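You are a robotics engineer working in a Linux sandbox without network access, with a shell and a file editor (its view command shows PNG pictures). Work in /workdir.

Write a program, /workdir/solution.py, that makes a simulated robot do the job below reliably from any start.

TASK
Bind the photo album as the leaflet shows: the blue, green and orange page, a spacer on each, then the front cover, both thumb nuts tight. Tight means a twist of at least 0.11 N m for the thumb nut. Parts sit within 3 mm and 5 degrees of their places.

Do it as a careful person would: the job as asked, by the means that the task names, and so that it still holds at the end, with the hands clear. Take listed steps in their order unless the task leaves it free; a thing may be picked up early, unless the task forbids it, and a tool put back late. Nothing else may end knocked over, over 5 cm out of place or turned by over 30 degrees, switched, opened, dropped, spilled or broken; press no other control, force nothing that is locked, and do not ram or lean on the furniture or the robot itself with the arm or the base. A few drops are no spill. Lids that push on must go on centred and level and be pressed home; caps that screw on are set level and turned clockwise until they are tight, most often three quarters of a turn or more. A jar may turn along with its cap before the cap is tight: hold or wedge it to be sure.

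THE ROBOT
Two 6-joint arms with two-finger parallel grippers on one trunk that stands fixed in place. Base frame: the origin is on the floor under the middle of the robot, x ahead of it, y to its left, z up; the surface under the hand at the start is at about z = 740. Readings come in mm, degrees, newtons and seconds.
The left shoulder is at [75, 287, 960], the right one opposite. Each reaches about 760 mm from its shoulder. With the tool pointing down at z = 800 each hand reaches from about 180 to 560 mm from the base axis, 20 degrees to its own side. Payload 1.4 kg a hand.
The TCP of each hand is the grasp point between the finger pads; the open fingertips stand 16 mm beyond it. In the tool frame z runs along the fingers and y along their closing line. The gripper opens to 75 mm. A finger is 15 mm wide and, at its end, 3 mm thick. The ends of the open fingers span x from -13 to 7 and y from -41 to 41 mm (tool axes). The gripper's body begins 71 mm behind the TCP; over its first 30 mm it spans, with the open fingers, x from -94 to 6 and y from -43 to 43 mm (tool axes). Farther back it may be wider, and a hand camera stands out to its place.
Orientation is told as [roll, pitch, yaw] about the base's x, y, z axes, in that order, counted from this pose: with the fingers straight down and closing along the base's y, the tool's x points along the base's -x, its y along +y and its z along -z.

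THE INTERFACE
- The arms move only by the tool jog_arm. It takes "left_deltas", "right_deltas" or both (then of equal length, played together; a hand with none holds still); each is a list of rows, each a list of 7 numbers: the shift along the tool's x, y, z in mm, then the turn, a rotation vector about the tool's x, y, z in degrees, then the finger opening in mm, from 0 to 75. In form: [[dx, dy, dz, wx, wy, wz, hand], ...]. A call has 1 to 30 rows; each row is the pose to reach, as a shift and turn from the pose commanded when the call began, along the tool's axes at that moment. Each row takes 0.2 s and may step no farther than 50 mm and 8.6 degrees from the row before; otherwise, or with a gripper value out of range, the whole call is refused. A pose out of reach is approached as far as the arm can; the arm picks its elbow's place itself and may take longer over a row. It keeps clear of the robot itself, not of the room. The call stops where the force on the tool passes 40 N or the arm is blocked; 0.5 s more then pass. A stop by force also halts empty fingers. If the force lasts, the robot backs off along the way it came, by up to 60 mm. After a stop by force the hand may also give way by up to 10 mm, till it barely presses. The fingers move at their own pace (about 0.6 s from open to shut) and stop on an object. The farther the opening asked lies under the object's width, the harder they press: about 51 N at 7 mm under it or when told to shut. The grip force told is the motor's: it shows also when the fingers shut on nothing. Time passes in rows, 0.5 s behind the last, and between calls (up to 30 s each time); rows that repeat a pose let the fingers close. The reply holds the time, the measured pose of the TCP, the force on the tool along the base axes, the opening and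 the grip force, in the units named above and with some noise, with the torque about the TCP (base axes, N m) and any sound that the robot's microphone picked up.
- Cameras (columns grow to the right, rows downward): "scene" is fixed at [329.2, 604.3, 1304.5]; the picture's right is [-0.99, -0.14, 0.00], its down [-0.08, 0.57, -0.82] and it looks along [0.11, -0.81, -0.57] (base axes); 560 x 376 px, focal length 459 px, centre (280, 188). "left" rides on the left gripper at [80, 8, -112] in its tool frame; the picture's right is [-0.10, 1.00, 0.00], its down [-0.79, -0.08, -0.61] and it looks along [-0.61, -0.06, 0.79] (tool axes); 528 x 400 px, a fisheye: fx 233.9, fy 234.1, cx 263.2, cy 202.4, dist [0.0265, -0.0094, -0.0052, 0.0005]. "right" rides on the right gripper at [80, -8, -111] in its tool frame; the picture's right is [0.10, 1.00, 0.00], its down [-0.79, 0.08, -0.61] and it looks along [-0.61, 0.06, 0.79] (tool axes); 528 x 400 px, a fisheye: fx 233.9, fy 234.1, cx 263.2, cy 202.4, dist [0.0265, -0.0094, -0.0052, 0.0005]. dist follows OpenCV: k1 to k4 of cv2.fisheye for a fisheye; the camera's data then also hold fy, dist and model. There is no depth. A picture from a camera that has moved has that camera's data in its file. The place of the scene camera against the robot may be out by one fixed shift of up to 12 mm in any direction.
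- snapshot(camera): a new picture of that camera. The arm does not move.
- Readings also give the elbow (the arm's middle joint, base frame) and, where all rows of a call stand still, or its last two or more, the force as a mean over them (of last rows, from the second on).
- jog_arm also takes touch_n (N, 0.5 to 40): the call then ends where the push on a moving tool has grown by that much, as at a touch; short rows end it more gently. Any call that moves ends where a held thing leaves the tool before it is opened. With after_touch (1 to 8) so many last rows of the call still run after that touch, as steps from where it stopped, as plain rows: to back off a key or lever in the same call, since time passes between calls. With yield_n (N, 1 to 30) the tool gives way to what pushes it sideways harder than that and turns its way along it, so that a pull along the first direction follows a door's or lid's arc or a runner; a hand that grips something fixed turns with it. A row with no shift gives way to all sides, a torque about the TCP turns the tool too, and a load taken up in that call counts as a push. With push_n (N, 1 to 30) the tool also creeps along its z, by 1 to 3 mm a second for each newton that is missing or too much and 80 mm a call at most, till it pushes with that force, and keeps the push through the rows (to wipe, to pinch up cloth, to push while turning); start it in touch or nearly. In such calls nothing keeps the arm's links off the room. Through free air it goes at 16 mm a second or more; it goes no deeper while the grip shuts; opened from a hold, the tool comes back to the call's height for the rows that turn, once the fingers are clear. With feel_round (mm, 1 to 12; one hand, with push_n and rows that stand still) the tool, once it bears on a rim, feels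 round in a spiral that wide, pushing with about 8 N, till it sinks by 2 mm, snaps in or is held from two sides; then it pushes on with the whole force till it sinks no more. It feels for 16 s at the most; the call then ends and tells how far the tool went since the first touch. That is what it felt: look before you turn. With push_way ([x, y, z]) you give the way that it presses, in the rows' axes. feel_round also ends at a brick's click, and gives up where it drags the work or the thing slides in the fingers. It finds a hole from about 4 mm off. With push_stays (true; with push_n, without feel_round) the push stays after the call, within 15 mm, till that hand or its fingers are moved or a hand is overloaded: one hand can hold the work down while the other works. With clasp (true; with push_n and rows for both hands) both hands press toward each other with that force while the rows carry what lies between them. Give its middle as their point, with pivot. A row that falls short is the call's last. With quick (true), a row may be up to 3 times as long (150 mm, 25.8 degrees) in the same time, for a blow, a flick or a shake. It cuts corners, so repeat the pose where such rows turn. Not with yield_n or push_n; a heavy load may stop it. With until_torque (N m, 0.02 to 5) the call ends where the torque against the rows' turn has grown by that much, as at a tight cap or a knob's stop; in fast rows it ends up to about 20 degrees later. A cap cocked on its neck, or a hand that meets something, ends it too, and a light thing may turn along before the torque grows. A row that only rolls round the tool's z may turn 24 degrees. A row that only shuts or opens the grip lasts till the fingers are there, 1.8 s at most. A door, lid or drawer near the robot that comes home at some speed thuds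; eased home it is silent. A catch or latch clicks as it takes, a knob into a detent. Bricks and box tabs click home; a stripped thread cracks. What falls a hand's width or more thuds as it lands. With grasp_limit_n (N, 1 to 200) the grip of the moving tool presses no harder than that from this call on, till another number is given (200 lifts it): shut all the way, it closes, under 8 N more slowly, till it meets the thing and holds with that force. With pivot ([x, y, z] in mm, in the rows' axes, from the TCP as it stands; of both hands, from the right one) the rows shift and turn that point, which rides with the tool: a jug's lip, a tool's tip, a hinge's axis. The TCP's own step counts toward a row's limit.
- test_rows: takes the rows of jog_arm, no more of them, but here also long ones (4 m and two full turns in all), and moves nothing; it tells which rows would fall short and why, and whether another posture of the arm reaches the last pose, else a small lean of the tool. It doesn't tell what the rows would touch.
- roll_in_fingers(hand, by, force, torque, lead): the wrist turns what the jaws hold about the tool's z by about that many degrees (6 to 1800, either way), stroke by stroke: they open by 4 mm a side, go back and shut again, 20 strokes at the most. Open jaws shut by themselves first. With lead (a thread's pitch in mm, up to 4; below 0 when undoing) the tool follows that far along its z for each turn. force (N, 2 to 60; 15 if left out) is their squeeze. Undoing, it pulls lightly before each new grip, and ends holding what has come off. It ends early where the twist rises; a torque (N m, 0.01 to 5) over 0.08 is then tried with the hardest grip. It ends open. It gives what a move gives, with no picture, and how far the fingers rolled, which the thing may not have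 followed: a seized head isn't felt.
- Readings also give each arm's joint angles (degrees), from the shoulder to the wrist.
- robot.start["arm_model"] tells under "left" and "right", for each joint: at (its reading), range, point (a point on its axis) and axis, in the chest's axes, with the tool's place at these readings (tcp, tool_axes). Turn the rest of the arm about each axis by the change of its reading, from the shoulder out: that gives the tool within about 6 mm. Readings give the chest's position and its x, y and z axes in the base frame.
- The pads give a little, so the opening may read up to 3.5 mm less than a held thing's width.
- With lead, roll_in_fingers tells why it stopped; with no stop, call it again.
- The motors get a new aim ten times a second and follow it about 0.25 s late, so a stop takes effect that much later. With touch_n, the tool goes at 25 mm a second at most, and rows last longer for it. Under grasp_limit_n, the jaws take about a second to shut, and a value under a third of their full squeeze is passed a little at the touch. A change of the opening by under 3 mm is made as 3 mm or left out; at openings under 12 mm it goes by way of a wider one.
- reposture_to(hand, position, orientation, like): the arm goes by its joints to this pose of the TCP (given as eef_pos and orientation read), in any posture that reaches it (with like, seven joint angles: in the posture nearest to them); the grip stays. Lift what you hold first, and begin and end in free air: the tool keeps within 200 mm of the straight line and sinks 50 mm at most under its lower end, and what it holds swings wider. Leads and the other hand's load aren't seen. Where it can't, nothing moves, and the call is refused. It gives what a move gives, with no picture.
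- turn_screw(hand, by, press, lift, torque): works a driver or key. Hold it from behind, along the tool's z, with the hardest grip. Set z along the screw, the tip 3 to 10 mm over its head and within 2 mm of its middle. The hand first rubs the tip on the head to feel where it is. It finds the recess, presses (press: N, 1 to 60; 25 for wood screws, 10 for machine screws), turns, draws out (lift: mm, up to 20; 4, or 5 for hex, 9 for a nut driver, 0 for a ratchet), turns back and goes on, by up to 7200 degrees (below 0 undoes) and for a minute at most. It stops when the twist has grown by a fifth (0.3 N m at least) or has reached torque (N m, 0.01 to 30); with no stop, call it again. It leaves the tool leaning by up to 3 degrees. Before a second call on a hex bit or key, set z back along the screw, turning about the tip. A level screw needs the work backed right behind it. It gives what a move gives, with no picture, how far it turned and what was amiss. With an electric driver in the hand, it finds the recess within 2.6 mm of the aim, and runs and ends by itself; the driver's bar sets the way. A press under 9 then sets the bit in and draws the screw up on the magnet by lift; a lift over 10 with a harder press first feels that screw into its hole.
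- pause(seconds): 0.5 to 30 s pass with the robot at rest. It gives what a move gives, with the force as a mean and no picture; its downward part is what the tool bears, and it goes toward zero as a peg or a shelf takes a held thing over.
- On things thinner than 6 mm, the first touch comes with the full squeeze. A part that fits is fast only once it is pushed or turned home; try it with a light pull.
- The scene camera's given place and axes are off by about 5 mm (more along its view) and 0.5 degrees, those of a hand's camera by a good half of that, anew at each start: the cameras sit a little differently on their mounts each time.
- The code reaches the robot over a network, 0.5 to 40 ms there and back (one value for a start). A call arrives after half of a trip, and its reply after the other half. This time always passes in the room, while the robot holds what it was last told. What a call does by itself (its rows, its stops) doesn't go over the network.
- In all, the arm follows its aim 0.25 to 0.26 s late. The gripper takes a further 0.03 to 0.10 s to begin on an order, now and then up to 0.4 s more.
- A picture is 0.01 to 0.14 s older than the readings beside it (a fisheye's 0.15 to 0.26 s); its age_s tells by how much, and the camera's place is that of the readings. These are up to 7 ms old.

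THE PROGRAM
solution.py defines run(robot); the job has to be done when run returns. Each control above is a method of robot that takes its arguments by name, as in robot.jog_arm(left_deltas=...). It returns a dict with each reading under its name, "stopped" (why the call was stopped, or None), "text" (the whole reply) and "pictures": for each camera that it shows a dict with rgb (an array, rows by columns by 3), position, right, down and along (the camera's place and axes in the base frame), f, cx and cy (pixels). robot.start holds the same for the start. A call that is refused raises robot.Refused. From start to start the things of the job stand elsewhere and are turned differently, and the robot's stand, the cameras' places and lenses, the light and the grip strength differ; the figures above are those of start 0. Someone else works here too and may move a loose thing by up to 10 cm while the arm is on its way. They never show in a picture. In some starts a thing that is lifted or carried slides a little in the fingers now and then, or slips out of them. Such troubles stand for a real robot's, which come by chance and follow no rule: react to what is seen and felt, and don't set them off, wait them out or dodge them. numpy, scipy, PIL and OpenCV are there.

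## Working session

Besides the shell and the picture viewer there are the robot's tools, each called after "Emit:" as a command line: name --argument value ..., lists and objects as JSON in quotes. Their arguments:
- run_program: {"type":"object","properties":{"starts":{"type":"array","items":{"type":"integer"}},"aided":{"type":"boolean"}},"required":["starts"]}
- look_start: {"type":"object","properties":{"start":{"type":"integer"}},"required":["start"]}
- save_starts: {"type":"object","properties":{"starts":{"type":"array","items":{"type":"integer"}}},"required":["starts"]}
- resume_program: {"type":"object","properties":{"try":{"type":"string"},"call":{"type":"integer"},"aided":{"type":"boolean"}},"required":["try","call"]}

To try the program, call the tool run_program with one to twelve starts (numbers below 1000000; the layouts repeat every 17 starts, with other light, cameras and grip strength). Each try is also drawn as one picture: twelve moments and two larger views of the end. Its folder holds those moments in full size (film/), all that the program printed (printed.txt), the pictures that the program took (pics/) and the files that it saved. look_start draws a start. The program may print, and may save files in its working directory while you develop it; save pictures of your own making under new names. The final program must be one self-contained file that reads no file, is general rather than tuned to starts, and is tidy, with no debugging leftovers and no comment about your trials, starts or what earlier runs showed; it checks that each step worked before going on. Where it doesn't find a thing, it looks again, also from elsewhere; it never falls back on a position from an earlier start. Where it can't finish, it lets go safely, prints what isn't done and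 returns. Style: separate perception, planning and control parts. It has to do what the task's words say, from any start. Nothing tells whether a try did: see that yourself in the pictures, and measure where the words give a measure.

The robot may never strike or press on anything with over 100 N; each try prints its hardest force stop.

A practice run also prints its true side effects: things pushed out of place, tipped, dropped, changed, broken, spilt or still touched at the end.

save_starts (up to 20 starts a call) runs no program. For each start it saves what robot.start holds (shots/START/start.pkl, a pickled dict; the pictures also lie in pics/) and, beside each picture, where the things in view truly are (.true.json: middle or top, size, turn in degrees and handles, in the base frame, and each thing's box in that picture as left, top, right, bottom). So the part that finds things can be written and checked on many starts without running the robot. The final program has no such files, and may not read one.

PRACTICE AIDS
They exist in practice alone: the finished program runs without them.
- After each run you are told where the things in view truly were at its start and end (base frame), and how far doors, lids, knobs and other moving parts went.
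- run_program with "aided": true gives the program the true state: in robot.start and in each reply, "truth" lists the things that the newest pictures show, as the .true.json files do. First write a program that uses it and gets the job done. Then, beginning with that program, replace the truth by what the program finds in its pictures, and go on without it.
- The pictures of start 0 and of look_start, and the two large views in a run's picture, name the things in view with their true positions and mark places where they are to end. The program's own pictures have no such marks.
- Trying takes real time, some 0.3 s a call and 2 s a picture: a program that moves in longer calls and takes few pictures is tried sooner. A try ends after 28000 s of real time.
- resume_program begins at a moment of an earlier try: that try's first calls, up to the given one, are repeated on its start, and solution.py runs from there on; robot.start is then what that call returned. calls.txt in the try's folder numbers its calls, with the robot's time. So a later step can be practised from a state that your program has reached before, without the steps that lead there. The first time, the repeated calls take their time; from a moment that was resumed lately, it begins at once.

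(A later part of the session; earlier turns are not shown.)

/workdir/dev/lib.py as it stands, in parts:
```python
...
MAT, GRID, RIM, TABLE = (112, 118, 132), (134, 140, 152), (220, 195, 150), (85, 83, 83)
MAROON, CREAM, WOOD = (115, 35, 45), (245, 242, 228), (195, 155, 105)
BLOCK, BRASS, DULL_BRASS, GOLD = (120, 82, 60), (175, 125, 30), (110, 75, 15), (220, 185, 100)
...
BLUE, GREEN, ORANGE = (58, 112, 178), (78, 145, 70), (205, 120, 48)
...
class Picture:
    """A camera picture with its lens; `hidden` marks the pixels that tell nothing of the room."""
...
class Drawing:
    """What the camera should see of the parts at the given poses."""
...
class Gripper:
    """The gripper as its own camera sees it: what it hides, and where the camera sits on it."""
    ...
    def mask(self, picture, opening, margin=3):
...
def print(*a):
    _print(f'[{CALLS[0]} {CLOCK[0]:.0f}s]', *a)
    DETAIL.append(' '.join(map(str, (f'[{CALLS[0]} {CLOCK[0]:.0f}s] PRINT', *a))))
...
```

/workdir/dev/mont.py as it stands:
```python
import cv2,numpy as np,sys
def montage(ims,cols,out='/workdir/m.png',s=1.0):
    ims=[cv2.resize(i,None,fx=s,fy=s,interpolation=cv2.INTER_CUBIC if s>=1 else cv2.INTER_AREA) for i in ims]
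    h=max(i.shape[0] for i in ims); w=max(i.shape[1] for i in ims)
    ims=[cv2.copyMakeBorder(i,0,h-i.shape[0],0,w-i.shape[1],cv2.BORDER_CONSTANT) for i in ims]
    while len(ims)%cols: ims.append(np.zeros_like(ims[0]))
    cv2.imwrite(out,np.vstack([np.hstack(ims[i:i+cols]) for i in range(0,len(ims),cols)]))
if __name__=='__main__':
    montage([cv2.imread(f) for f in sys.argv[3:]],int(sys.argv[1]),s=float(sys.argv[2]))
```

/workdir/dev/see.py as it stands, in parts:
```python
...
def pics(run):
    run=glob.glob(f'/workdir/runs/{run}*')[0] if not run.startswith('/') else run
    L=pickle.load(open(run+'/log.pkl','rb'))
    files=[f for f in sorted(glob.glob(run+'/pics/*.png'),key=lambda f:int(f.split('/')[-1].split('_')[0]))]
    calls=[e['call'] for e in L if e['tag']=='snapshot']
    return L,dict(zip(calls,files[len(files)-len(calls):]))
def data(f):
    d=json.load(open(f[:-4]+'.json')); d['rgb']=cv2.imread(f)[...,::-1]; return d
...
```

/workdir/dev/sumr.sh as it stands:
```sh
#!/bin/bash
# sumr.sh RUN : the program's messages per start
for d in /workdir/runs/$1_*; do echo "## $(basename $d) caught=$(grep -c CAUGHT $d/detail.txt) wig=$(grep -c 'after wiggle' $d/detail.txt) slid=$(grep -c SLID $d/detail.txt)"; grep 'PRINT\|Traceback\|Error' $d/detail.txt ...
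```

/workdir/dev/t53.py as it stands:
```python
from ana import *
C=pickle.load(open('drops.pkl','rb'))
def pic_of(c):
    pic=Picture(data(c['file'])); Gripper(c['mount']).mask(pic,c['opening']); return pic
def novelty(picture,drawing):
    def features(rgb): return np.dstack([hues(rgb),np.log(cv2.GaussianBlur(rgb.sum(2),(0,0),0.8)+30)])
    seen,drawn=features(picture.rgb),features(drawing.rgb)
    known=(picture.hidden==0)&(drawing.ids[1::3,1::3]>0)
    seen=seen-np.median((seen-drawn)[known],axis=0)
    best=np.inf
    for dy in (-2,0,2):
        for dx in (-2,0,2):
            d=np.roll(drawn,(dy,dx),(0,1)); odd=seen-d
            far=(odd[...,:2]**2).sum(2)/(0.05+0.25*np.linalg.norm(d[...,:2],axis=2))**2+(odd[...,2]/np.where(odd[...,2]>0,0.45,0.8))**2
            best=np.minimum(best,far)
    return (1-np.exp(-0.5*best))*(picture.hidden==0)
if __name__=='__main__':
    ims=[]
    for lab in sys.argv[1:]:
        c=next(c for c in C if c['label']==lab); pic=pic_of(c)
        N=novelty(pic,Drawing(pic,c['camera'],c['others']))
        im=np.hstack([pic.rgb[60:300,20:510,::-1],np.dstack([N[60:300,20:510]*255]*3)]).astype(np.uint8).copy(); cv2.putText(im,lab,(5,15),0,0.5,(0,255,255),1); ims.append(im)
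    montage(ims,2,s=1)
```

```bash
cd /workdir/dev; bash sumr.sh 022; for d in /workdir/runs/022_*; do echo $d; grep -h ' tight \| found \| nut ' $d/detail.txt | cut -c1-200; done; ls /workdir/runs/022_start300 | head -30
```

```text
## 022_start300 caught=4 wig=0 slid=0
[47] put on spacer1: spacer1 is not where it should be;[367] The album is bound.;
## 022_start301 caught=7 wig=0 slid=0
[102] put on spacer2: spacer2 is not where it should be;[395] The album is bound.;
## 022_start302 caught=1 wig=1 slid=0
[356] The album is bound.;
## 022_start303 caught=7 wig=1 slid=0
[410] The album is bound.;
## 022_start304 caught=4 wig=1 slid=0
[49] put on spacer1: spacer1 is not where it should be;[418] The album is bound.;
## 022_start305 caught=4 wig=1 slid=0
[364] The album is bound.;
## 022_start306 caught=2 wig=2 slid=0
[24] put on blue: blue is not where it should be;[372] The album is bound.;
## 022_start307 caught=3 wig=1 slid=0
[359] The album is bound.;
## 022_start308 caught=3 wig=0 slid=0
[147] put on spacer3: spacer3 is not where it should be;[353] The album is bound.;
## 022_start309 caught=3 wig=1 slid=0
[419] The album is bound.;
## 022_start310 caught=1 wig=2 slid=0
[186] put on nut1: nut1 is not where it should be;[351] The album is bound.;
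## 022_start311 caught=3 wig=2 slid=0
[371] The album is bound.;
/workdir/runs/022_start300
[52 88s] found spacer1 [ 377.53 -142.26  749.02] -3.11 0.01 moved [19.6  23.25  0.01 -0.   -0.01 -1.86]
[85 162s] found green [512.36 172.03 756.  ] -0.91 0.06 moved [-0.19  0.12 -0.    0.02 -0.05  0.08]
[185 368s] found front [ 506.17 -223.08  755.89] -1.14 0.05 moved [ 0.47 -0.05 -0.11 -0.01  0.05 -0.15]
[209 424s] found nut1 [ 305.63 -341.67  749.  ] -0.99 0.0 moved [-15.27 -16.83  -0.     0.     0.    -0.  ]
[278 589s] tight [ 0.01 -0.03] [0.09 0.13 0.09 0.19 0.2  0.32]
[281 592s] nut True 2087.99 [ 0.02  0.13 -0.62]
[284 598s] found nut2 [ 394.77 -339.23  749.  ] -0.99 0.0 moved [ 13.87 -13.35  -0.     0.    -0.    -0.  ]
[351 757s] tight [0.01 0.02] [0.09 0.18 0.15 0.26 0.38]
[354 760s] nut True 2117.98 [ 0.02  0.01 -0.14]
[363 776s] tight [0.02 0.03] [0.21 0.26]
[366 779s] nut True 2087.99 [-0.01  0.04 -0.68]
/workdir/runs/022_start301
[75 163s] found green [543.18 194.27 755.95] 1.05 0.08 moved [-0.08  0.15 -0.05  0.02 -0.07  0.15]
[107 241s] found spacer2 [ 391.28 -139.72  749.  ] -0.8 0.01 moved [-9.31 58.49 -0.01 -0.    0.01 -1.73]
[189 415s] found front [ 549.96 -200.91  755.89] 0.78 0.03 moved [ 0.48 -0.07 -0.11 -0.01  0.03 -0.12]
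[292 650s] tight [-0.01  0.02] [ 0.11  0.17  0.18  0.11 -0.03  0.1   0.2   0.26]
[295 653s] nut True 2064.74 [ 0.01  0.06 -1.16]
[377 858s] tight [0.01 0.  ] [0.1  0.1  0.18 0.28]
[380 861s] nut True 2079.61 [0.03 0.07 0.6 ]
[391 880s] tight [0.   0.01] [-0.03  0.08  0.27  0.23]
[394 883s] nut True 2064.74 [0.02 0.05 0.29]
/workdir/runs/022_start302
[68 121s] found green [453.68 289.04 756.02] 0.81 0.06 moved [-0.07  0.15  0.02 -0.02 -0.06 -0.03]
[160 310s] found front [ 459.81 -106.22  755.8 ] 0.99 0.07 moved [ 0.29 -0.15 -0.2  -0.03  0.07  0.15]
[188 376s] found nut1 [ 301.07 -209.59  749.  ] 0.84 0.0 moved [22.99  4.14 -0.   -0.    0.   -0.  ]
[254 532s] tight [0.04 0.03] [ 0.04  0.01 -0.06  0.1   0.2   0.18  0.36]
[257 534s] nut True 2077.84 [ 0.03  0.04 -0.19]
[338 722s] tight [ 0.02 -0.01] [0.1  0.15 0.14 0.2  0.28]
[341 725s] nut True 2074.27 [0.03 0.01 0.77]
[352 743s] tight [0.05 0.05] [0.05 0.15 0.24 0.25]
[355 746s] nut True 2077.84 [0.02 0.01 0.09]
/workdir/runs/022_start303
[84 159s] found green [458.62 238.73 755.97] 0.64 0.02 moved [ 0.22 -0.12 -0.03  0.02  0.01 -0.16]
[190 380s] found front [ 475.37 -169.05  755.82] 155.67 0.11 moved [ 11.49 -12.94  -0.18   0.14   0.06 154.88]
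[304 653s] tight [0.   0.01] [0.21 0.23]
[307 655s] nut True 2162.81 [-0.03  0.1  -0.5 ]
[393 858s] tight [0.02 0.03] [0.05 0.06 0.14 0.15 0.21 0.28]
[396 861s] nut True 2086.45 [ 0.02  0.1  -1.15]
[406 878s] tight [ 0.02 -0.01] [0.12 0.2  0.28]
[409 881s] nut True 2162.81 [-0.02  0.09 -1.02]
/workdir/runs/022_start304
[55 104s] found spacer1 [396.35 -41.57 749.02] -1.33 0.01 moved [21.22 21.45  0.01 -0.   -0.01 -2.36]
[89 179s] found green [516.45 279.52 756.  ] 1.21 0.03 moved [-0.04 -0.17  0.    0.01 -0.03  0.04]
[207 424s] found front [ 525.17 -115.23  755.92] 1.21 0.01 moved [ 0.62 -0.   -0.08 -0.   -0.    0.04]
[231 482s] found nut1 [ 333.61 -229.36  749.  ] 1.17 0.0 moved [-10.13  -5.41  -0.    -0.     0.     0.  ]
[314 678s] tight [0.01 0.03] [0.05 0.09 0.14 0.18 0.22 0.23]
[317 681s] nut True 2069.29 [ 0.01  0.02 -0.41]
[399 877s] tight [-0.02 -0.01] [0.24 0.2 ]
[402 880s] nut True 2093.96 [0.   0.03 0.14]
[414 900s] tight [-0.02  0.01] [ 0.21  0.18 -0.06  0.24  0.29]
[417 903s] nut True 2069.29 [ 0.02  0.02 -0.07]
/workdir/runs/022_start305
[48 84s] found spacer1 [ 297.41 -109.82  749.07] -2.07 0.24 moved [-0.87 -0.32  0.07 -0.13 -0.2  -0.02]
[82 161s] found green [458.36 224.81 756.  ] -2.22 0.03 moved [-0.   -0.17  0.   -0.03  0.02 -0.16]
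[171 345s] found front [ 444.45 -169.8   755.76] -2.03 0.1 moved [ 0.24 -0.04 -0.24 -0.01  0.1   0.02]
[195 402s] found nut1 [ 274.01 -279.13  749.  ] -2.05 0.0 moved [ 16.45 -10.99  -0.     0.     0.     0.  ]
[260 561s] tight [0.01 0.  ] [0.2  0.14 0.15 0.21 0.2 ]
[263 564s] nut True 2070.35 [-0.   -0.08  0.08]
[344 749s] tight [0.03 0.03] [0.11 0.18 0.13 0.23 0.13 0.06 0.05 0.16 0.27 0.35]
[347 752s] nut True 2112.36 [ 0.02 -0.01  0.01]
[360 775s] tight [-0.01  0.01] [0.03 0.15 0.19 0.25]
[363 777s] nut True 2070.35 [ 0.02 -0.01  0.03]
/workdir/runs/022_start306
[29 47s] found blue [571.99 -74.48 755.97] 0.49 0.07 moved [ 0.84 -0.03 -0.03  0.02 -0.06  0.12]
[82 167s] found green [570.37 130.9  755.98] 0.61 0.06 moved [-0.03 -0.01 -0.02  0.02 -0.05  0.1 ]
[184 404s] found front [ 574.55 -264.24  755.9 ] 0.43 0.04 moved [ 0.64 -0.17 -0.1  -0.01  0.04 -0.08]
[278 636s] tight [-0.03  0.02] [-0.04  0.04  0.12  0.28  0.32]
[281 638s] nut True 2098.44 [-0.01  0.04  0.79]
[356 806s] tight [0.02 0.07] [0.19 0.24]
[359 809s] nut True 2163.7 [0.02 0.02 0.1 ]
[368 825s] tight [ 0.   -0.03] [0.22 0.24]
[371 828s] nut True 2098.44 [-0.    0.02  0.24]
/workdir/runs/022_start307
[72 136s] found green [509.5  241.58 755.97] 0.67 0.03 moved [-0.17  0.16 -0.03  0.02 -0.03  0.16]
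[163 331s] found front [ 513.43 -153.8   755.83] 0.65 0.07 moved [ 0.24 -0.24 -0.17 -0.03  0.06  0.14]
[256 545s] tight [0.01 0.  ] [0.12 0.14 0.2  0.18 0.29]
[259 548s] nut True 2082.86 [0.04 0.08 0.96]
[343 741s] tight [0.06 0.04] [0.07 0.16 0.21 0.29]
[346 744s] nut True 2081.09 [ 0.05 -0.    1.42]
[355 760s] tight [ 0.02 -0.01] [0.35 0.2 ]
[358 763s] nut True 2082.86 [0.05 0.02 1.34]
/workdir/runs/022_start308
[152 290s] found spacer3 [ 349.85 -191.74  749.01] 11.25 0.01 moved [20.26 66.19  0.   -0.   -0.01  8.26]
[176 344s] found front [ 475.41 -205.37  755.83] 3.39 0.1 moved [-0.03 -0.25 -0.17 -0.03  0.09  0.12]
[265 556s] tight [0.03 0.02] [0.08 0.08 0.21 0.14 0.18 0.25]
[268 559s] nut True 2089.01 [ 0.05  0.08 -0.49]
[337 725s] tight [-0.03  0.02] [0.11 0.18 0.24]
[340 728s] nut True 2085.98 [0.   0.06 0.14]
[349 743s] tight [0.01 0.03] [0.24 0.36]
[352 746s] nut True 2089.01 [ 0.    0.05 -0.08]
/workdir/runs/022_start309
[87 159s] found green [562.79 293.74 756.02] 1.17 0.03 moved [ 0.21 -0.25  0.02  0.   -0.03  0.05]
[210 416s] found front [ 570.97 -100.74  755.91] 1.07 0.03 moved [ 0.68  0.19 -0.09  0.    0.03 -0.05]
[316 669s] tight [-0.02  0.02] [0.12 0.16 0.14 0.21 0.25]
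[319 672s] nut True 2070.8 [-0.01  0.07 -0.76]
[322 679s] found nut2 [ 464.02 -192.18  749.  ] 1.12 0.0 moved [14.65 16.13 -0.   -0.    0.    0.  ]
[400 874s] tight [-0.03  0.03] [-0.03  0.13  0.17  0.2   0.24]
[403 877s] nut True 2096.96 [0.03 0.03 0.09]
[415 897s] tight [0.03 0.01] [ 0.09 -0.04  0.15  0.34  0.29]
[418 900s] nut True 2070.8 [-0.    0.07 -0.47]
/workdir/runs/022_start310
[75 135s] found green [529.68 174.19 756.  ] -2.91 0.03 moved [ 0.3  -0.2  -0.    0.01 -0.03  0.05]
[160 314s] found front [ 509.06 -220.25  755.79] -2.71 0.1 moved [ 0.09 -0.16 -0.21 -0.05  0.08  0.25]
[191 389s] found nut1 [ 360.55 -276.06  749.  ] -2.96 0.0 moved [39.99 39.57 -0.01 -0.    0.   -0.  ]
[257 552s] tight [0.02 0.01] [0.03 0.1  0.12 0.22 0.18]
[260 555s] nut True 2094.94 [0.04 0.03 1.18]
[263 561s] found nut2 [ 371.33 -327.36  749.01] -2.96 0.0 moved [-9.39 -8.76  0.01  0.   -0.    0.  ]
[335 738s] tight [ 0.02 -0.02] [-0.04  0.03  0.14  0.14  0.19  0.28]
[338 740s] nut True 2095.92 [0.06 0.05 1.37]
[347 757s] tight [0.01 0.03] [0.2  0.25]
[350 760s] nut True 2094.94 [0.03 0.05 1.5 ]
/workdir/runs/022_start311
[75 136s] found green [558.43 134.23 755.92] -0.7 0.05 moved [-0.21  0.07 -0.08  0.01 -0.05  0.1 ]
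[185 390s] found front [ 553.58 -260.99  755.92] -0.67 0.03 moved [ 0.47 -0.19 -0.08 -0.03 -0.    0.13]
[284 629s] tight [-0.01  0.04] [-0.    0.1   0.12  0.15  0.16  0.24  0.27]
[287 632s] nut True 2095.22 [-0.    0.05  1.31]
[353 798s] tight [-0.03  0.  ] [0.1  0.12 0.23 0.17]
[356 800s] nut True 2090.19 [0.02 0.02 0.92]
[367 822s] tight [-0.01  0.01] [0.17 0.26]
[370 825s] nut True 2095.22 [0.01 0.03 0.92]
calls.txt
detail.txt
film
film.png
log.pkl
pics
printed.txt
solution.py
state0.pkl
state109.pkl
state11.pkl
state133.pkl
state157.pkl
state183.pkl
state207.pkl
state22.pkl
state228.pkl
state281.pkl
state304.pkl
state354.pkl
state366.pkl
state45.pkl
state82.pkl
```

View /workdir/runs/022_start303/film.png

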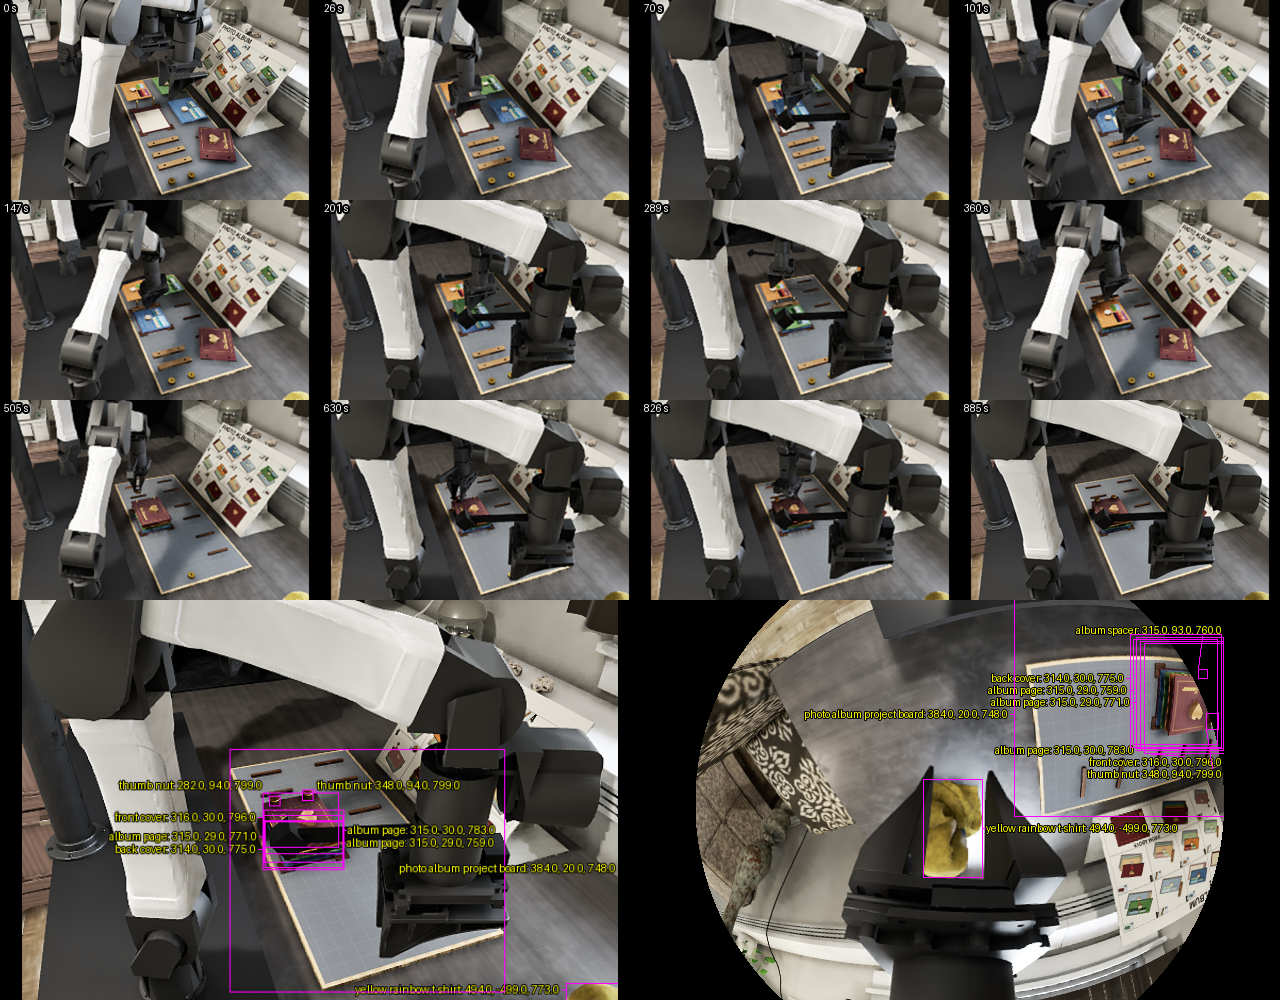

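```bash
cd /workdir/runs; grep -h 'SOUND\|STOP' 022_*/detail.txt | cut -c1-120 | sed 's/^\[[0-9 s]*\] //' | cut -c1-60 | sort | uniq -c | sort -rn | head; for s in 300 301 304 306 308 310; do echo "#### $s"; grep -B5 'not where it should be' 022_start$s/detail.txt | cut -c1-230; done
```

```text
      8 STOP stopped in row 6 (left hand): the torque grew by the am
      5 STOP stopped in row 5 (left hand): the torque grew by the am
      3 STOP stopped in row 7 (left hand): the torque grew by the am
      3 STOP stopped in row 6 (right hand): the torque grew by the a
      3 STOP stopped in row 4 (left hand): the torque grew by the am
      1 STOP stopped in row 8 (left hand): the torque grew by the am
      1 STOP stopped in row 7 (right hand): the torque grew by the a
      1 STOP stopped in row 3 (right hand): the torque grew by the a
      1 STOP stopped in row 3 (left hand): the torque grew by the am
#### 300
[45 75s] ===== put on spacer1
[45 75s] carry right 0.67 direct [361.94  33.64 756.  ] -1.09 lean 7.0 heading -1.25 -1.09
[46 80s]     settled [-0.15 -0.09 -0.23 -0.09 -0.12  0.03] sag [-0.02  0.1   0.29 -0.28 -0.19 -0.01] [-0.3  0.   0.2]
[47 80s]   look r cam [-0.4  1.1  1.2  0.3 -0.2  0.1] room 1220 0.6 | spacer1 [ 0.   1.6  0.  -0.   0.   0.7] [105.     0.11  -0.03  -0.33] UNSEEN
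[47 80s]   look r cam [-0.4  1.1  1.3  0.3 -0.2  0.1] room 1214 0.61 | spacer1 [-5.1 -5.2  0.   0.  -0.  -1.7] [91.    0.12 -0.05 -0.07] UNSEEN
[47 80s] PRINT Trying to put on spacer1: spacer1 is not where it should be
#### 301
[99 222s] ===== put on spacer2
[99 222s] carry right 2.01 direct [397.15  50.66 768.  ] 1.03 lean 14.0 heading 0.92 1.03
[101 233s]     settled [ 0.12  0.14 -0.4   0.38  0.15  0.26] sag [ 0.03  0.14  0.28 -0.19 -0.12  0.04] [0.5 0.1 0.2]
[102 233s]   look r cam [-0.6  1.2  3.1  0.6 -0.4  0.2] room 1133 0.62 | spacer2 [ 0.2  5.1  0.  -0.   0.  -0.2] [106.     0.17  -0.04   0.  ] UNSEEN
[102 233s]   look r cam [-0.5  1.2  3.2  0.6 -0.3  0.2] room 1124 0.62 | spacer2 [-0.   4.8  0.  -0.  -0.   1.3] [106.     0.13  -0.03   0.01] UNSEEN
[102 233s] PRINT Trying to put on spacer2: spacer2 is not where it should be
#### 304
[47 84s] ===== put on spacer1
[47 84s] carry left 0.56 direct [371.53 135.88 756.  ] 0.97 lean 7.0 heading 1.03 0.97
[48 90s]     settled [ 0.04  0.27 -0.39  0.13  0.05 -0.2 ] sag [ 0.06  0.15  0.23 -0.21  0.07  0.08] [-1.   0.3  0. ]
[49 90s]   look l cam [ 0.6  0.7 -1.5  0.3 -0.1  0. ] room 1123 0.58 | spacer1 [-0.1 -1.4 -0.   0.   0.  -3.3] [105.     0.16  -0.31  -0.27] UNSEEN
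[49 90s]   look l cam [ 0.5  0.7 -1.6  0.3 -0.1  0. ] room 1106 0.58 | spacer1 [-2.8  6.9 -0.  -0.   0.   8.7] [90.   0.1  0.4 -0.1] UNSEEN
[49 90s] PRINT Trying to put on spacer1: spacer1 is not where it should be
#### 306
[22 28s] ===== put on blue
[22 28s] carry right 5.2 direct [423.33 -75.71 753.  ] 0.56 lean 21.0 heading 0.37 0.56
[23 40s]     settled [ 0.08  0.13  0.13 -0.17  0.12  0.17] sag [ 0.03  0.05  0.05 -0.07  0.05  0.07] [-1.3  0.2  0.9]
[24 40s]   look r cam [-3.1  2.8 -0.9  0.4  0.1  0.2] room 828 0.38 | blue [-5.8  0.1 -0.1  0.  -0.  -0.2] [290.     0.26   0.94   0.74] UNSEEN
[24 40s]   look r cam [-3.1  2.8 -1.   0.4  0.1  0.2] room 836 0.4 | blue [-7.1  0.  -0.2  0.2 -0.2 -0.1] [287.     0.31   0.93   0.71] UNSEEN
[24 40s] PRINT Trying to put on blue: blue is not where it should be
#### 308
[144 273s] ===== put on spacer3
[144 273s] carry right 0.15 direct [313.81  39.51 780.  ] 2.77 lean 0.0 heading 2.99 2.77
[146 283s]     settled [-0.02 -0.09 -0.07  0.12 -0.01 -0.01] sag [ 0.17 -0.07  0.24 -0.21  0.18  0.12] [ 0.  -0.5  0. ]
[147 283s]   look r cam [ 0.8  1.   2.4  0.8 -0.1  0. ] room 1076 0.62 | spacer3 [ 2.2  2.9  0.  -0.  -0.   0.6] [106.     0.13  -0.64   0.07] UNSEEN
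[147 283s]   look r cam [ 0.9  0.9  2.4  0.8 -0.   0. ] room 1078 0.61 | spacer3 [ 2.7  3.1  0.  -0.  -0.   0.4] [106.     0.14  -0.64   0.07] UNSEEN
[147 283s] PRINT Trying to put on spacer3: spacer3 is not where it should be
#### 310
[184 374s] ===== put on nut1
[184 374s] carry right 0.91 direct [340.97  42.57 793.  ] 56.88 lean 7.0 heading -2.96 56.88
[185 382s]     settled [-0.01  0.02 -0.37  0.29 -0.01  0.03] sag [ 0.06 -0.    0.41 -0.33  0.12  0.02] [ 1.1 -0.5  0.2]
[186 382s]   look r cam [ 0.1  1.5  2.3  0.5 -0.4  0.1] room 646 0.49 | nut1 [-0.4  0.  -0.  -0.  -0.  -0. ] [50.    0.04 -0.83 -0.09] UNSEEN
[186 382s]   look r cam [-0.   1.7  2.5  0.5 -0.4  0.1] room 641 0.5 | nut1 [ 4.7 -8.6  0.  -0.   0.  -0. ] [47.    0.16 -0.76 -0.03] UNSEEN
[186 382s] PRINT Trying to put on nut1: nut1 is not where it should be
```

```bash
cd /workdir/dev; for r in 014 015 016 017 018 019 020 021; do echo "== $r: $(ls -d ../runs/${r}_* | wc -l) starts, left-the-fingers: $(grep -l 'has left the fingers' ../runs/${r}_*/detail.txt | wc -l)"; done; cat t64.py; cat t51.py; cat t52.py; cat t60.py
```

```text
== 014: 4 starts, left-the-fingers: 0
== 015: 12 starts, left-the-fingers: 0
== 016: 1 starts, left-the-fingers: 0
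== 017: 8 starts, left-the-fingers: 0
== 018: 6 starts, left-the-fingers: 0
== 019: 8 starts, left-the-fingers: 0
== 020: 1 starts, left-the-fingers: 0
== 021: 10 starts, left-the-fingers: 0
# real slips: where the thing was before and after
from ana import *
for run in sorted(glob.glob('/workdir/runs/0*')):
    if run.split('/')[-1]<sys.argv[1] or not glob.glob(run+'/log.pkl'): continue
    L=pickle.load(open(run+'/log.pkl','rb')); J=[e for e in L if e['tag']=='jog']
    for k,e in enumerate(J):
        if 'left the tool' in (e['reply']['stopped'] or ''):
            f=lambda x:{(t['name'][6:10],*map(int,t['centre']),int(t.get('tilt',0))) for t in x['reply'].get('truth',[]) if 'shirt' not in t['name']}
            a,b,c=f(J[k-1]),f(e),f(J[k+2])
            g=lambda A,B:[x for x in A if not any(x[0]==y[0] and np.abs(np.subtract(x[1:],y[1:])).max()<3 for y in B)]
            print(run.split('/')[-1],e['call'],e['reply']['stopped'][8:17],'of',e['rows'],J[k-1]['pose'][:3,3].round(),e['pose'][:3,3].round(),round(e['opening']),g(a,b),'->',g(c,a))
from t53 import *
import multiprocessing as mp
QUIET[0]=True
def one(c):
    name=c['name']; scene=Scene(); scene.poses={**c['others'],name:c['last']}; scene.unsure={name}
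    pic=pic_of(c); CANDS.clear(); t0=time.time()
    ok=scene.seek(pic,c['camera'],name); dt=time.time()-t0
    err=lambda pose:apply(pose,(0,0,c['height']/2))-c['centre']
    out=[(stats,np.linalg.norm(err(pose)),thr,pose) for nm,pose,stats,thr,st in CANDS]
    p=scene.poses[name]
    u=pic.project(apply(inverse(c['camera']),c['centre']))
    return c['label'],name,c['n'],c['tilt'],(err(p),tilt_of(p),wrap(yaw_of(p)-c['yaw'],180)) if ok else None,out,dt,bool(pic.shows(u))
if __name__=='__main__':
    cv2.setNumThreads(0)
    sel=[c for c in C if len(sys.argv)<2 or c['label'] in sys.argv or kind_of(c['name']) in sys.argv]
    with mp.Pool(2) as p: R=p.map(one,sel,1)
    pickle.dump(R,open('seek.pkl','wb'))
import pickle,sys,numpy as np
R=pickle.load(open('seek.pkl','rb')); f=lambda v:' '.join(f'{x:.2f}' if abs(x)<1.01 else f'{x:.0f}' for x in v)
ok=0; G=[]
for label,name,n,tilt,res,out,dt,shown in R:
    good=[o for o in out if o[1]<4]; bad=[o for o in out if o[1]>=15 and o[0][0]>=10]
    key=lambda o:o[0][1]+o[0][3]+o[0][4]
    g=max(good,key=key) if good else None; b=max(bad,key=key) if bad else None
    fine=res is not None and np.linalg.norm(res[0])<3.5
    ok+=fine
    if not fine or 'all' in sys.argv: print(label,name,'vis' if shown else 'HID','t',tilt,'|',None if res is None else (res[0].round().tolist(),round(res[1]),round(res[2])),'| good',None if g is None else f(g[0]),'| bad',None if b is None else (f(b[0]),round(b[1])),f'{dt:.0f}s')
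print(ok,'of',len(R))
# t60.py RUN NAME call... : redo the search on logged pictures
from ana import *
L,P=pics(sys.argv[1]); name=sys.argv[2]; QUIET[0]=True
for call in map(int,sys.argv[3:]):
    i=[k for k,e in enumerate(L) if e['tag']=='look' and e['call']==call][-1]; e=L[i]
    pic=Picture(data(P[call])); Gripper(e['mount']).mask(pic,e['opening'])
    last=[x['poses'][name] for x in L[:i] if x['tag']=='look' and name in x['poses']][-1]
    sc=Scene(); sc.poses={**e['poses'],name:last}; sc.unsure={name}; CANDS.clear()
    ok=sc.seek(pic,e['camera'],name)
    e['poses']={**e['poses'],name:sc.poses[name]}
    print(call,ok,sc.poses[name][:3,3],tilt_of(sc.poses[name]),errors(L,i,name))grep: ../runs/020_*/detail.txt: No such file or directory
```

```bash
cd /workdir/dev; export OMP_NUM_THREADS=1 OPENBLAS_NUM_THREADS=1; python t64.py 000 2>&1 | cut -c1-220; cat ana.py; cat see.py
```

```text
Traceback (most recent call last):
  File "/workdir/dev/t64.py", line 5, in <module>
    L=pickle.load(open(run+'/log.pkl','rb')); J=[e for e in L if e['tag']=='jog']
                                                                 ~^^^^^^^
TypeError: tuple indices must be integers or slices, not str
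from load import *
from see import pics,data
def truth_at(L,i):
    for e in L[i::-1]:
        if 'reply' in e and 'truth' in e['reply']: return e['reply']['truth']
def true_pose(t):
    h=t['size'][2]
    return flat_pose(t['centre'][0],t['centre'][1],t['foot_top_z'][0],t['yaw']+90)
WORD={'blue':'page','green':'page','orange':'page','front':'front','spacer':'spacer','nut':'nut','back':'back','board':'board'}
def errors(L,i,name):
    e=L[i]; T=truth_at(L,i); b=[t for t in T if 'board' in t['name']]
    if not b: return None
    B=true_pose(b[0]); B[2,3]=749
    est=B@inverse(e['poses']['board'])@e['poses'][name]
    c=[true_pose(t) for t in T if WORD[kind_of(name)] in t['name']]
    if not c: return None
    c=min(c,key=lambda p:np.linalg.norm((p-est)[:3,3]))
    return difference(est,c)
def refit(L,P,call,levels=Fit.FINE,which=-1):
    e=[e for e in L if e['tag']=='look' and e['call']==call][which]
    pic=Picture(data(P[call])); Gripper(e['mount']).mask(pic,e['opening'])
    spread={'camera':CAMERA_NEAR}
    if e['held']: spread[e['held']]=spread_for(e['held'],GRIPPED)
    return e,pic,Fit(pic,e['camera'],e['poses'],spread,levels,held=e['held'])
def show(run,calls,cols=2,s=2,crop=None):
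    L,P=pics(run); ims=[]
    for c in calls:
        e,pic,f=refit(L,P,c); im=overlay(f,s)
        if crop: im=im[crop[1]*s:crop[3]*s,crop[0]*s:crop[2]*s].copy()
        cv2.putText(im,str(c),(5,15),0,0.5,(0,255,255),1); ims.append(im)
    montage(ims,cols)
# see.py RUN cols scale call call ...   (pictures by my call numbers)
import sys,glob,pickle,json,cv2,numpy as np
sys.path.insert(0,'/workdir/dev')
from mont import montage
def pics(run):
    run=glob.glob(f'/workdir/runs/{run}*')[0] if not run.startswith('/') else run
    L=pickle.load(open(run+'/log.pkl','rb'))
    files=[f for f in sorted(glob.glob(run+'/pics/*.png'),key=lambda f:int(f.split('/')[-1].split('_')[0]))]
    calls=[e['call'] for e in L if e['tag']=='snapshot']
    return L,dict(zip(calls,files[len(files)-len(calls):]))
def data(f):
    d=json.load(open(f[:-4]+'.json')); d['rgb']=cv2.imread(f)[...,::-1]; return d
if __name__=='__main__':
    L,P=pics(sys.argv[1]); ims=[]
    for c in sys.argv[4:]:
        im=cv2.imread(P[int(c)])[20:330,50:480].copy(); cv2.putText(im,c,(5,15),0,0.5,(0,255,255),1); ims.append(im)
    montage(ims,int(sys.argv[2]),s=float(sys.argv[3]))
```

```bash
cd /workdir/runs; sed -n 1,45p 022_start306/detail.txt | cut -c1-260
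```

```text
[0 0s] ===== find the kit
[0 0s] checkpoint
[0 0s] ===== calibrate the left hand
[3 8s]   look l cam [ 1.   0.1 -2.2  0.5  0.2  0.1] room 1436 0.66 | spacer3 [-0.6  0.5 -0.  -0.  -0.  -0.1] [94.    0.59  0.93  0.89]  | spacer1 [-1.  -0.1 -0.   0.  -0.  -0.1] [75.    0.57  0.88  0.93]  | green [-0.3  0.4  0.   0.  -0.   0. ] [41.    0.59  0
[10 14s] calibration 0.79 [ 5.47 -0.79 -4.08  0.05  0.03 -0.13]
[11 14s]   look l cam [ 5.   0.8 -2.9  0.  -0.1 -0.3] room 1232 0.62
[11 14s] checkpoint
[11 14s] ===== calibrate the right hand
[14 23s]   look r cam [ 7.1 -5.  -2.6 -1.5 -0.2  0.4] room 1543 0.65 | front [-0.   0.2 -0.   0.  -0.  -0. ] [19.    0.7   0.94  0.9 ] UNSEEN | green [-0.3 -0.2 -0.  -0.   0.  -0. ] [44.    0.73  0.95  0.92] UNSEEN
[21 28s] calibration 0.78 [-0.41  2.2   0.31 -0.08  0.29 -0.2 ]
[22 28s]   look r cam [ 0.2 -2.9  0.4 -0.2 -0.1 -0.2] room 1145 0.68
[22 28s] checkpoint
[22 28s] ===== put on blue
[22 28s] carry right 5.2 direct [423.33 -75.71 753.  ] 0.56 lean 21.0 heading 0.37 0.56
[23 40s]     settled [ 0.08  0.13  0.13 -0.17  0.12  0.17] sag [ 0.03  0.05  0.05 -0.07  0.05  0.07] [-1.3  0.2  0.9]
[24 40s]   look r cam [-3.1  2.8 -0.9  0.4  0.1  0.2] room 828 0.38 | blue [-5.8  0.1 -0.1  0.  -0.  -0.2] [290.     0.26   0.94   0.74] UNSEEN
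[24 40s]   look r cam [-3.1  2.8 -1.   0.4  0.1  0.2] room 836 0.4 | blue [-7.1  0.  -0.2  0.2 -0.2 -0.1] [287.     0.31   0.93   0.71] UNSEEN
[24 40s] PRINT Trying to put on blue: blue is not where it should be
[27 45s] ===== put on blue
[29 47s]   look r cam [ 1.5 -1.7  0.5 -0.1  0.1 -0.2] room 1346 0.54
[29 47s]   candidate blue [572.41 -74.48 755.65] 0.57 0.55 [227.     0.72   0.93   0.88   0.67]
[29 47s]   candidate blue [572.41 -74.48 755.65] 0.57 0.55 [227.     0.72   0.93   0.88   0.67]
[29 47s]   candidate blue [571.98 -74.46 755.98] 0.5 0.07 [234.     0.72   0.93   0.88   0.67]
[29 47s]   candidate blue [572.43 -74.49 755.61] 0.59 0.54 [228.     0.73   0.93   0.88   0.67]
[29 47s]   candidate blue [572.43 -74.49 755.61] 0.59 0.54 [228.     0.73   0.93   0.88   0.67]
[29 47s]   candidate blue [571.98 -74.46 755.98] 0.51 0.07 [233.     0.72   0.93   0.88   0.67]
[29 47s]   candidate blue [572.46 -74.49 755.74] 0.61 0.83 [233.     0.72   0.93   0.87   0.67]
[29 47s]   candidate blue [561.73 -74.38 769.78] 11.57 15.45 [218.     0.46   0.92   0.78   0.66]
[29 47s]   candidate blue [571.99 -74.48 755.97] 0.49 0.07 [232.     0.72   0.93   0.88   0.67]
[29 47s]   candidate blue [572.45 -74.55 755.62] 0.51 0.5 [233.     0.73   0.93   0.88   0.67]
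[29 47s]   candidate blue [550.86 -75.74 780.63] 0.26 4.44 [212.     0.39   0.92   0.77   0.6 ]
[29 47s]   candidate blue [571.99 -74.46 755.98] 0.51 0.07 [232.     0.72   0.93   0.88   0.67]
[29 47s]   candidate blue [572.27 -74.57 755.86] 0.32 0.09 [233.     0.72   0.93   0.87   0.67]
[29 47s]   candidate blue [572.26 -74.55 755.87] 0.35 0.1 [232.     0.72   0.93   0.87   0.67]
[29 47s] found blue [571.99 -74.48 755.97] 0.49 0.07 moved [ 0.84 -0.03 -0.03  0.02 -0.06  0.12]
[29 47s] carry right 6.18 direct [423.33 -75.71 753.  ] 0.56 lean 21.0 heading 30.49 30.56
[30 69s]     settled [-0.05 -0.11  0.39 -0.43 -0.11 -0.1 ] sag [ 0.01  0.01  0.21 -0.24  0.    0.03] [0.2 0.2 0.2]
[31 69s]   look r cam [-0.9  1.8  0.   0.   0.1  0.3] room 793 0.55 | blue [ 0.   0.4  0.  -0.1 -0.1 -0. ] [260.     0.67   0.94   0.87] 
[31 69s] grasp miss [-1.19  1.65 -0.72  0.16 -0.02  0.34]
[32 73s]     settled [ 0.1  -0.07  0.08 -0.02  0.1   0.1 ] sag [ 0.05 -0.02  0.24 -0.25  0.04  0.07] [0.6 1.1 1. ]
[33 73s]   look r cam [-0.1  0.1 -0.5  0.2 -0.1  0.1] room 725 0.54 | blue [-0.1  0.1  0.  -0.  -0.2 -0. ] [263.     0.65   0.94   0.9 ] 
[33 73s] grasp miss [-0.28  0.83  0.16  0.1  -0.16  0.05]
[34 74s] closed 24.3
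[35 74s]   look r cam [ 0.3  0.1  0.2 -0.1  0.   0. ] room 737 0.52 | blue [-0.1  0.2  0.  -0.1 -0.   0.1] [240.     0.64   0.94   0.89] 
[37 83s]     settled [ 0.06  0.34 -0.09  0.21  0.1   0.17] sag [ 0.08  0.12  0.2  -0.16  0.09  0.14] [-1.3  0.3  0.3]
```

```bash
cd /workdir/dev; export OMP_NUM_THREADS=1 OPENBLAS_NUM_THREADS=1; python t64.py 010 2>&1 | cut -c1-220; for r in 012 013 014 015 017 018 019 021 022; do echo "== $r: $(ls -d ../runs/${r}_* | wc -l) starts: $(grep -l 'left the tool' ../runs/${r}_*/calls.txt ../runs/${r}_*/printed.txt 2>/dev/null| sed 's/.*start//; s/\/.*//' | sort -u | tr '\n' ' ')"; done
```

```text
Traceback (most recent call last):
  File "/workdir/dev/t64.py", line 9, in <module>
    a,b,c=f(J[k-1]),f(e),f(J[k+2])
                           ~^^^^^
IndexError: list index out of range
== 012: 1 starts: 
== 013: 1 starts: 2 
== 014: 4 starts: 
== 015: 12 starts: 170 176 179 181 
== 017: 8 starts: 19 2 36 
== 018: 6 starts: 
== 019: 8 starts: 
== 021: 10 starts: 204 210 212 218 220 
== 022: 12 starts: 
```

```bash
cd /workdir/dev; export OMP_NUM_THREADS=1 OPENBLAS_NUM_THREADS=1; cat load.py; cat > t66.py <<'E'
# colours of the parts' top faces relative to the mat, from survey/seek views
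from ana import *
import collections
R=collections.defaultdict(list)
for run in sorted(glob.glob('/workdir/runs/02[12]_*')):
    L,P=pics(run); n=0
    row=collections.defaultdict(list)
    for e in L:
        if e['tag']=='look' and e['room'][1]>0.5 and e['pose'][2,3]>840:
            pic=Picture(data(P[e['call']])); Gripper(e['mount']).mask(pic,e['opening'])
            d=Drawing(pic,e['camera'],e['poses'])
            def med(col):
                m=np.uint8((np.abs(d.rgb-col).max(2)<0.6)&(pic.hidden==0)); m=cv2.erode(m,np.ones((3,3)))>0
                return np.median(pic.rgb[m],0) if m.sum()>60 else None
            mat=med(MAT)
            if mat is None: continue
            for k,col in dict(wood=WOOD,orange=ORANGE,blue=BLUE,green=GREEN,maroon=MAROON,brass=BRASS,rim=RIM,cream=CREAM).items():
                c=med(col)
                if c is not None: row[k].append(c/mat*MAT)
            row['mat'].append(mat)
    print(run[-3:],*[f"{k} {np.median(v,0).round().astype(int).tolist()}" for k,v in row.items() if k in('wood','orange','mat','brass')])
    for k,v in row.items(): R[k]+=v
for k,v in R.items(): print(k,len(v),np.percentile(v,(10,50,90),axis=0).round().astype(int).tolist())
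E
python t66.py
```

```text
import glob,sys,types
sys.path.insert(0,'/workdir/dev')
src=''.join(open(f).read() for f in sorted(glob.glob('/workdir/dev/p[0-9]_*.py')))
open('/workdir/dev/lib.py','w').write(src+'\n\n'+open('/workdir/dev/trace.py').read())
from lib import *
from mont import montage
import pickle,time
np.set_printoptions(precision=2,suppress=True,linewidth=170)
def overlay(fit,s=2):
    im=cv2.resize(fit.picture.rgb[...,::-1].astype(np.uint8),None,fx=s,fy=s,interpolation=cv2.INTER_CUBIC)
    h=cv2.resize(fit.picture.hidden,None,fx=s,fy=s,interpolation=cv2.INTER_NEAREST)
    cs,_=cv2.findContours(h,cv2.RETR_LIST,cv2.CHAIN_APPROX_NONE); cv2.drawContours(im,cs,-1,(255,255,0),1)
    for u,m in zip(fit.edges.pixels,fit.miss):
        c=(0,255,0) if abs(m)<0.5 else (0,255,255) if abs(m)<1 else (0,0,255)
        cv2.circle(im,tuple(np.round(((u+.5)*s-.5)*16).astype(int)),16,c,-1,cv2.LINE_AA,4)
    return im
def crude_mask(pic,op=75):
    d=(75-op)*0.78
    cv2.fillPoly(pic.hidden,[np.array([(90+d,275),(192+d,160),(214+d,160),(214+d,270),(312-d,275),(312-d,160),(336-d,160),(430-d,275),(440,400),(90,400)]).astype(np.int32)],1)
def ortho(pic,cam,pose,x0,x1,y0,y1,z,res):
    X,Y=np.meshgrid(np.arange(x1,x0,-res),np.arange(y1,y0,-res),indexing='ij')
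    u=pic.project(apply(inverse(cam)@pose,np.stack([X,Y,X*0+z],-1))).astype(np.float32)
    return cv2.remap(pic.rgb[...,::-1].astype(np.uint8),u[...,0],u[...,1],cv2.INTER_CUBIC)
def ticks(im,x0,x1,y0,y1,res,every=10):
    im=im.copy()
    for x in np.arange(np.ceil(x0/every)*every,x1,every):
        for y in np.arange(np.ceil(y0/every)*every,y1,every):
            cv2.drawMarker(im,(round((y1-y)/res),round((x1-x)/res)),(255,0,255) if x==0 or y==0 else (255,255,0),cv2.MARKER_CROSS,4)
    return im
[0 0s] 204 wood [190, 162, 129] orange [214, 173, 103] mat [99, 104, 110] brass [178, 143, 62]
[0 0s] 205 wood [208, 164, 125] orange [252, 198, 119] mat [104, 102, 106] brass [200, 170, 76]
[0 0s] 206 wood [190, 162, 127] orange [199, 149, 89] mat [110, 113, 120] brass [197, 163, 71]
[0 0s] 207 wood [212, 164, 122] orange [268, 182, 103] mat [75, 86, 91] brass [176, 138, 49]
[0 0s] 210 wood [182, 149, 114] orange [207, 153, 90] mat [114, 119, 126] brass [126, 98, 38]
[0 0s] 211 wood [159, 155, 117] orange [198, 162, 96] mat [118, 116, 119] brass [151, 143, 73]
[0 0s] 212 wood [188, 159, 122] orange [203, 155, 91] mat [115, 124, 136] brass [143, 113, 49]
[0 0s] 216 wood [213, 165, 128] orange [229, 156, 90] mat [95, 96, 96] brass [244, 235, 139]
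[0 0s] 218 wood [78, 54, 43] orange [190, 150, 94] mat [133, 138, 141] brass [123, 92, 34]
[0 0s] 220 wood [168, 149, 120] orange [186, 151, 95] mat [150, 140, 143] brass [73, 53, 15]
[0 0s] 300 wood [201, 173, 134] orange [192, 143, 83] mat [105, 107, 107] brass [251, 212, 91]
[0 0s] 301 wood [182, 138, 109] orange [225, 140, 85] mat [72, 72, 69] brass [219, 177, 72]
[0 0s] 302 wood [163, 138, 111] orange [164, 150, 93] mat [164, 154, 153] brass [151, 134, 67]
[0 0s] 303 wood [152, 127, 102] orange [215, 164, 98] mat [128, 128, 126] brass [182, 163, 87]
[0 0s] 304 wood [189, 162, 127] orange [204, 157, 95] mat [120, 119, 124] brass [174, 158, 79]
[0 0s] 305 wood [164, 143, 118] orange [173, 150, 98] mat [158, 156, 154] brass [153, 138, 62]
[0 0s] 306 wood [172, 151, 130] orange [182, 156, 92] mat [116, 120, 128] brass [167, 131, 54]
[0 0s] 307 wood [209, 159, 125] orange [257, 200, 122] mat [109, 111, 116] brass [159, 134, 57]
[0 0s] 308 wood [203, 169, 130] orange [204, 149, 92] mat [107, 113, 122] brass [179, 147, 62]
[0 0s] 309 wood [182, 147, 117] orange [206, 147, 90] mat [110, 119, 134] brass [162, 127, 51]
[0 0s] 310 wood [197, 158, 118] orange [215, 142, 79] mat [84, 96, 108] brass [203, 145, 45]
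[0 0s] 311 wood [201, 167, 136] orange [216, 148, 81] mat [91, 90, 93] brass [184, 153, 63]
[0 0s] wood 252 [[131, 97, 72], [186, 155, 122], [239, 204, 161]]
[0 0s] orange 277 [[163, 113, 62], [204, 153, 93], [267, 200, 124]]
[0 0s] blue 166 [[13, 24, 40], [70, 101, 154], [137, 193, 270]]
[0 0s] green 146 [[16, 19, 4], [84, 121, 81], [137, 192, 140]]
[0 0s] maroon 249 [[59, 25, 30], [90, 42, 48], [136, 75, 85]]
[0 0s] rim 448 [[167, 164, 154], [218, 209, 195], [316, 297, 276]]
[0 0s] cream 53 [[169, 165, 162], [219, 212, 218], [258, 253, 256]]
[0 0s] mat 450 [[77, 82, 84], [114, 118, 122], [153, 153, 156]]
[0 0s] brass 164 [[90, 68, 21], [164, 139, 58], [230, 203, 102]]
```

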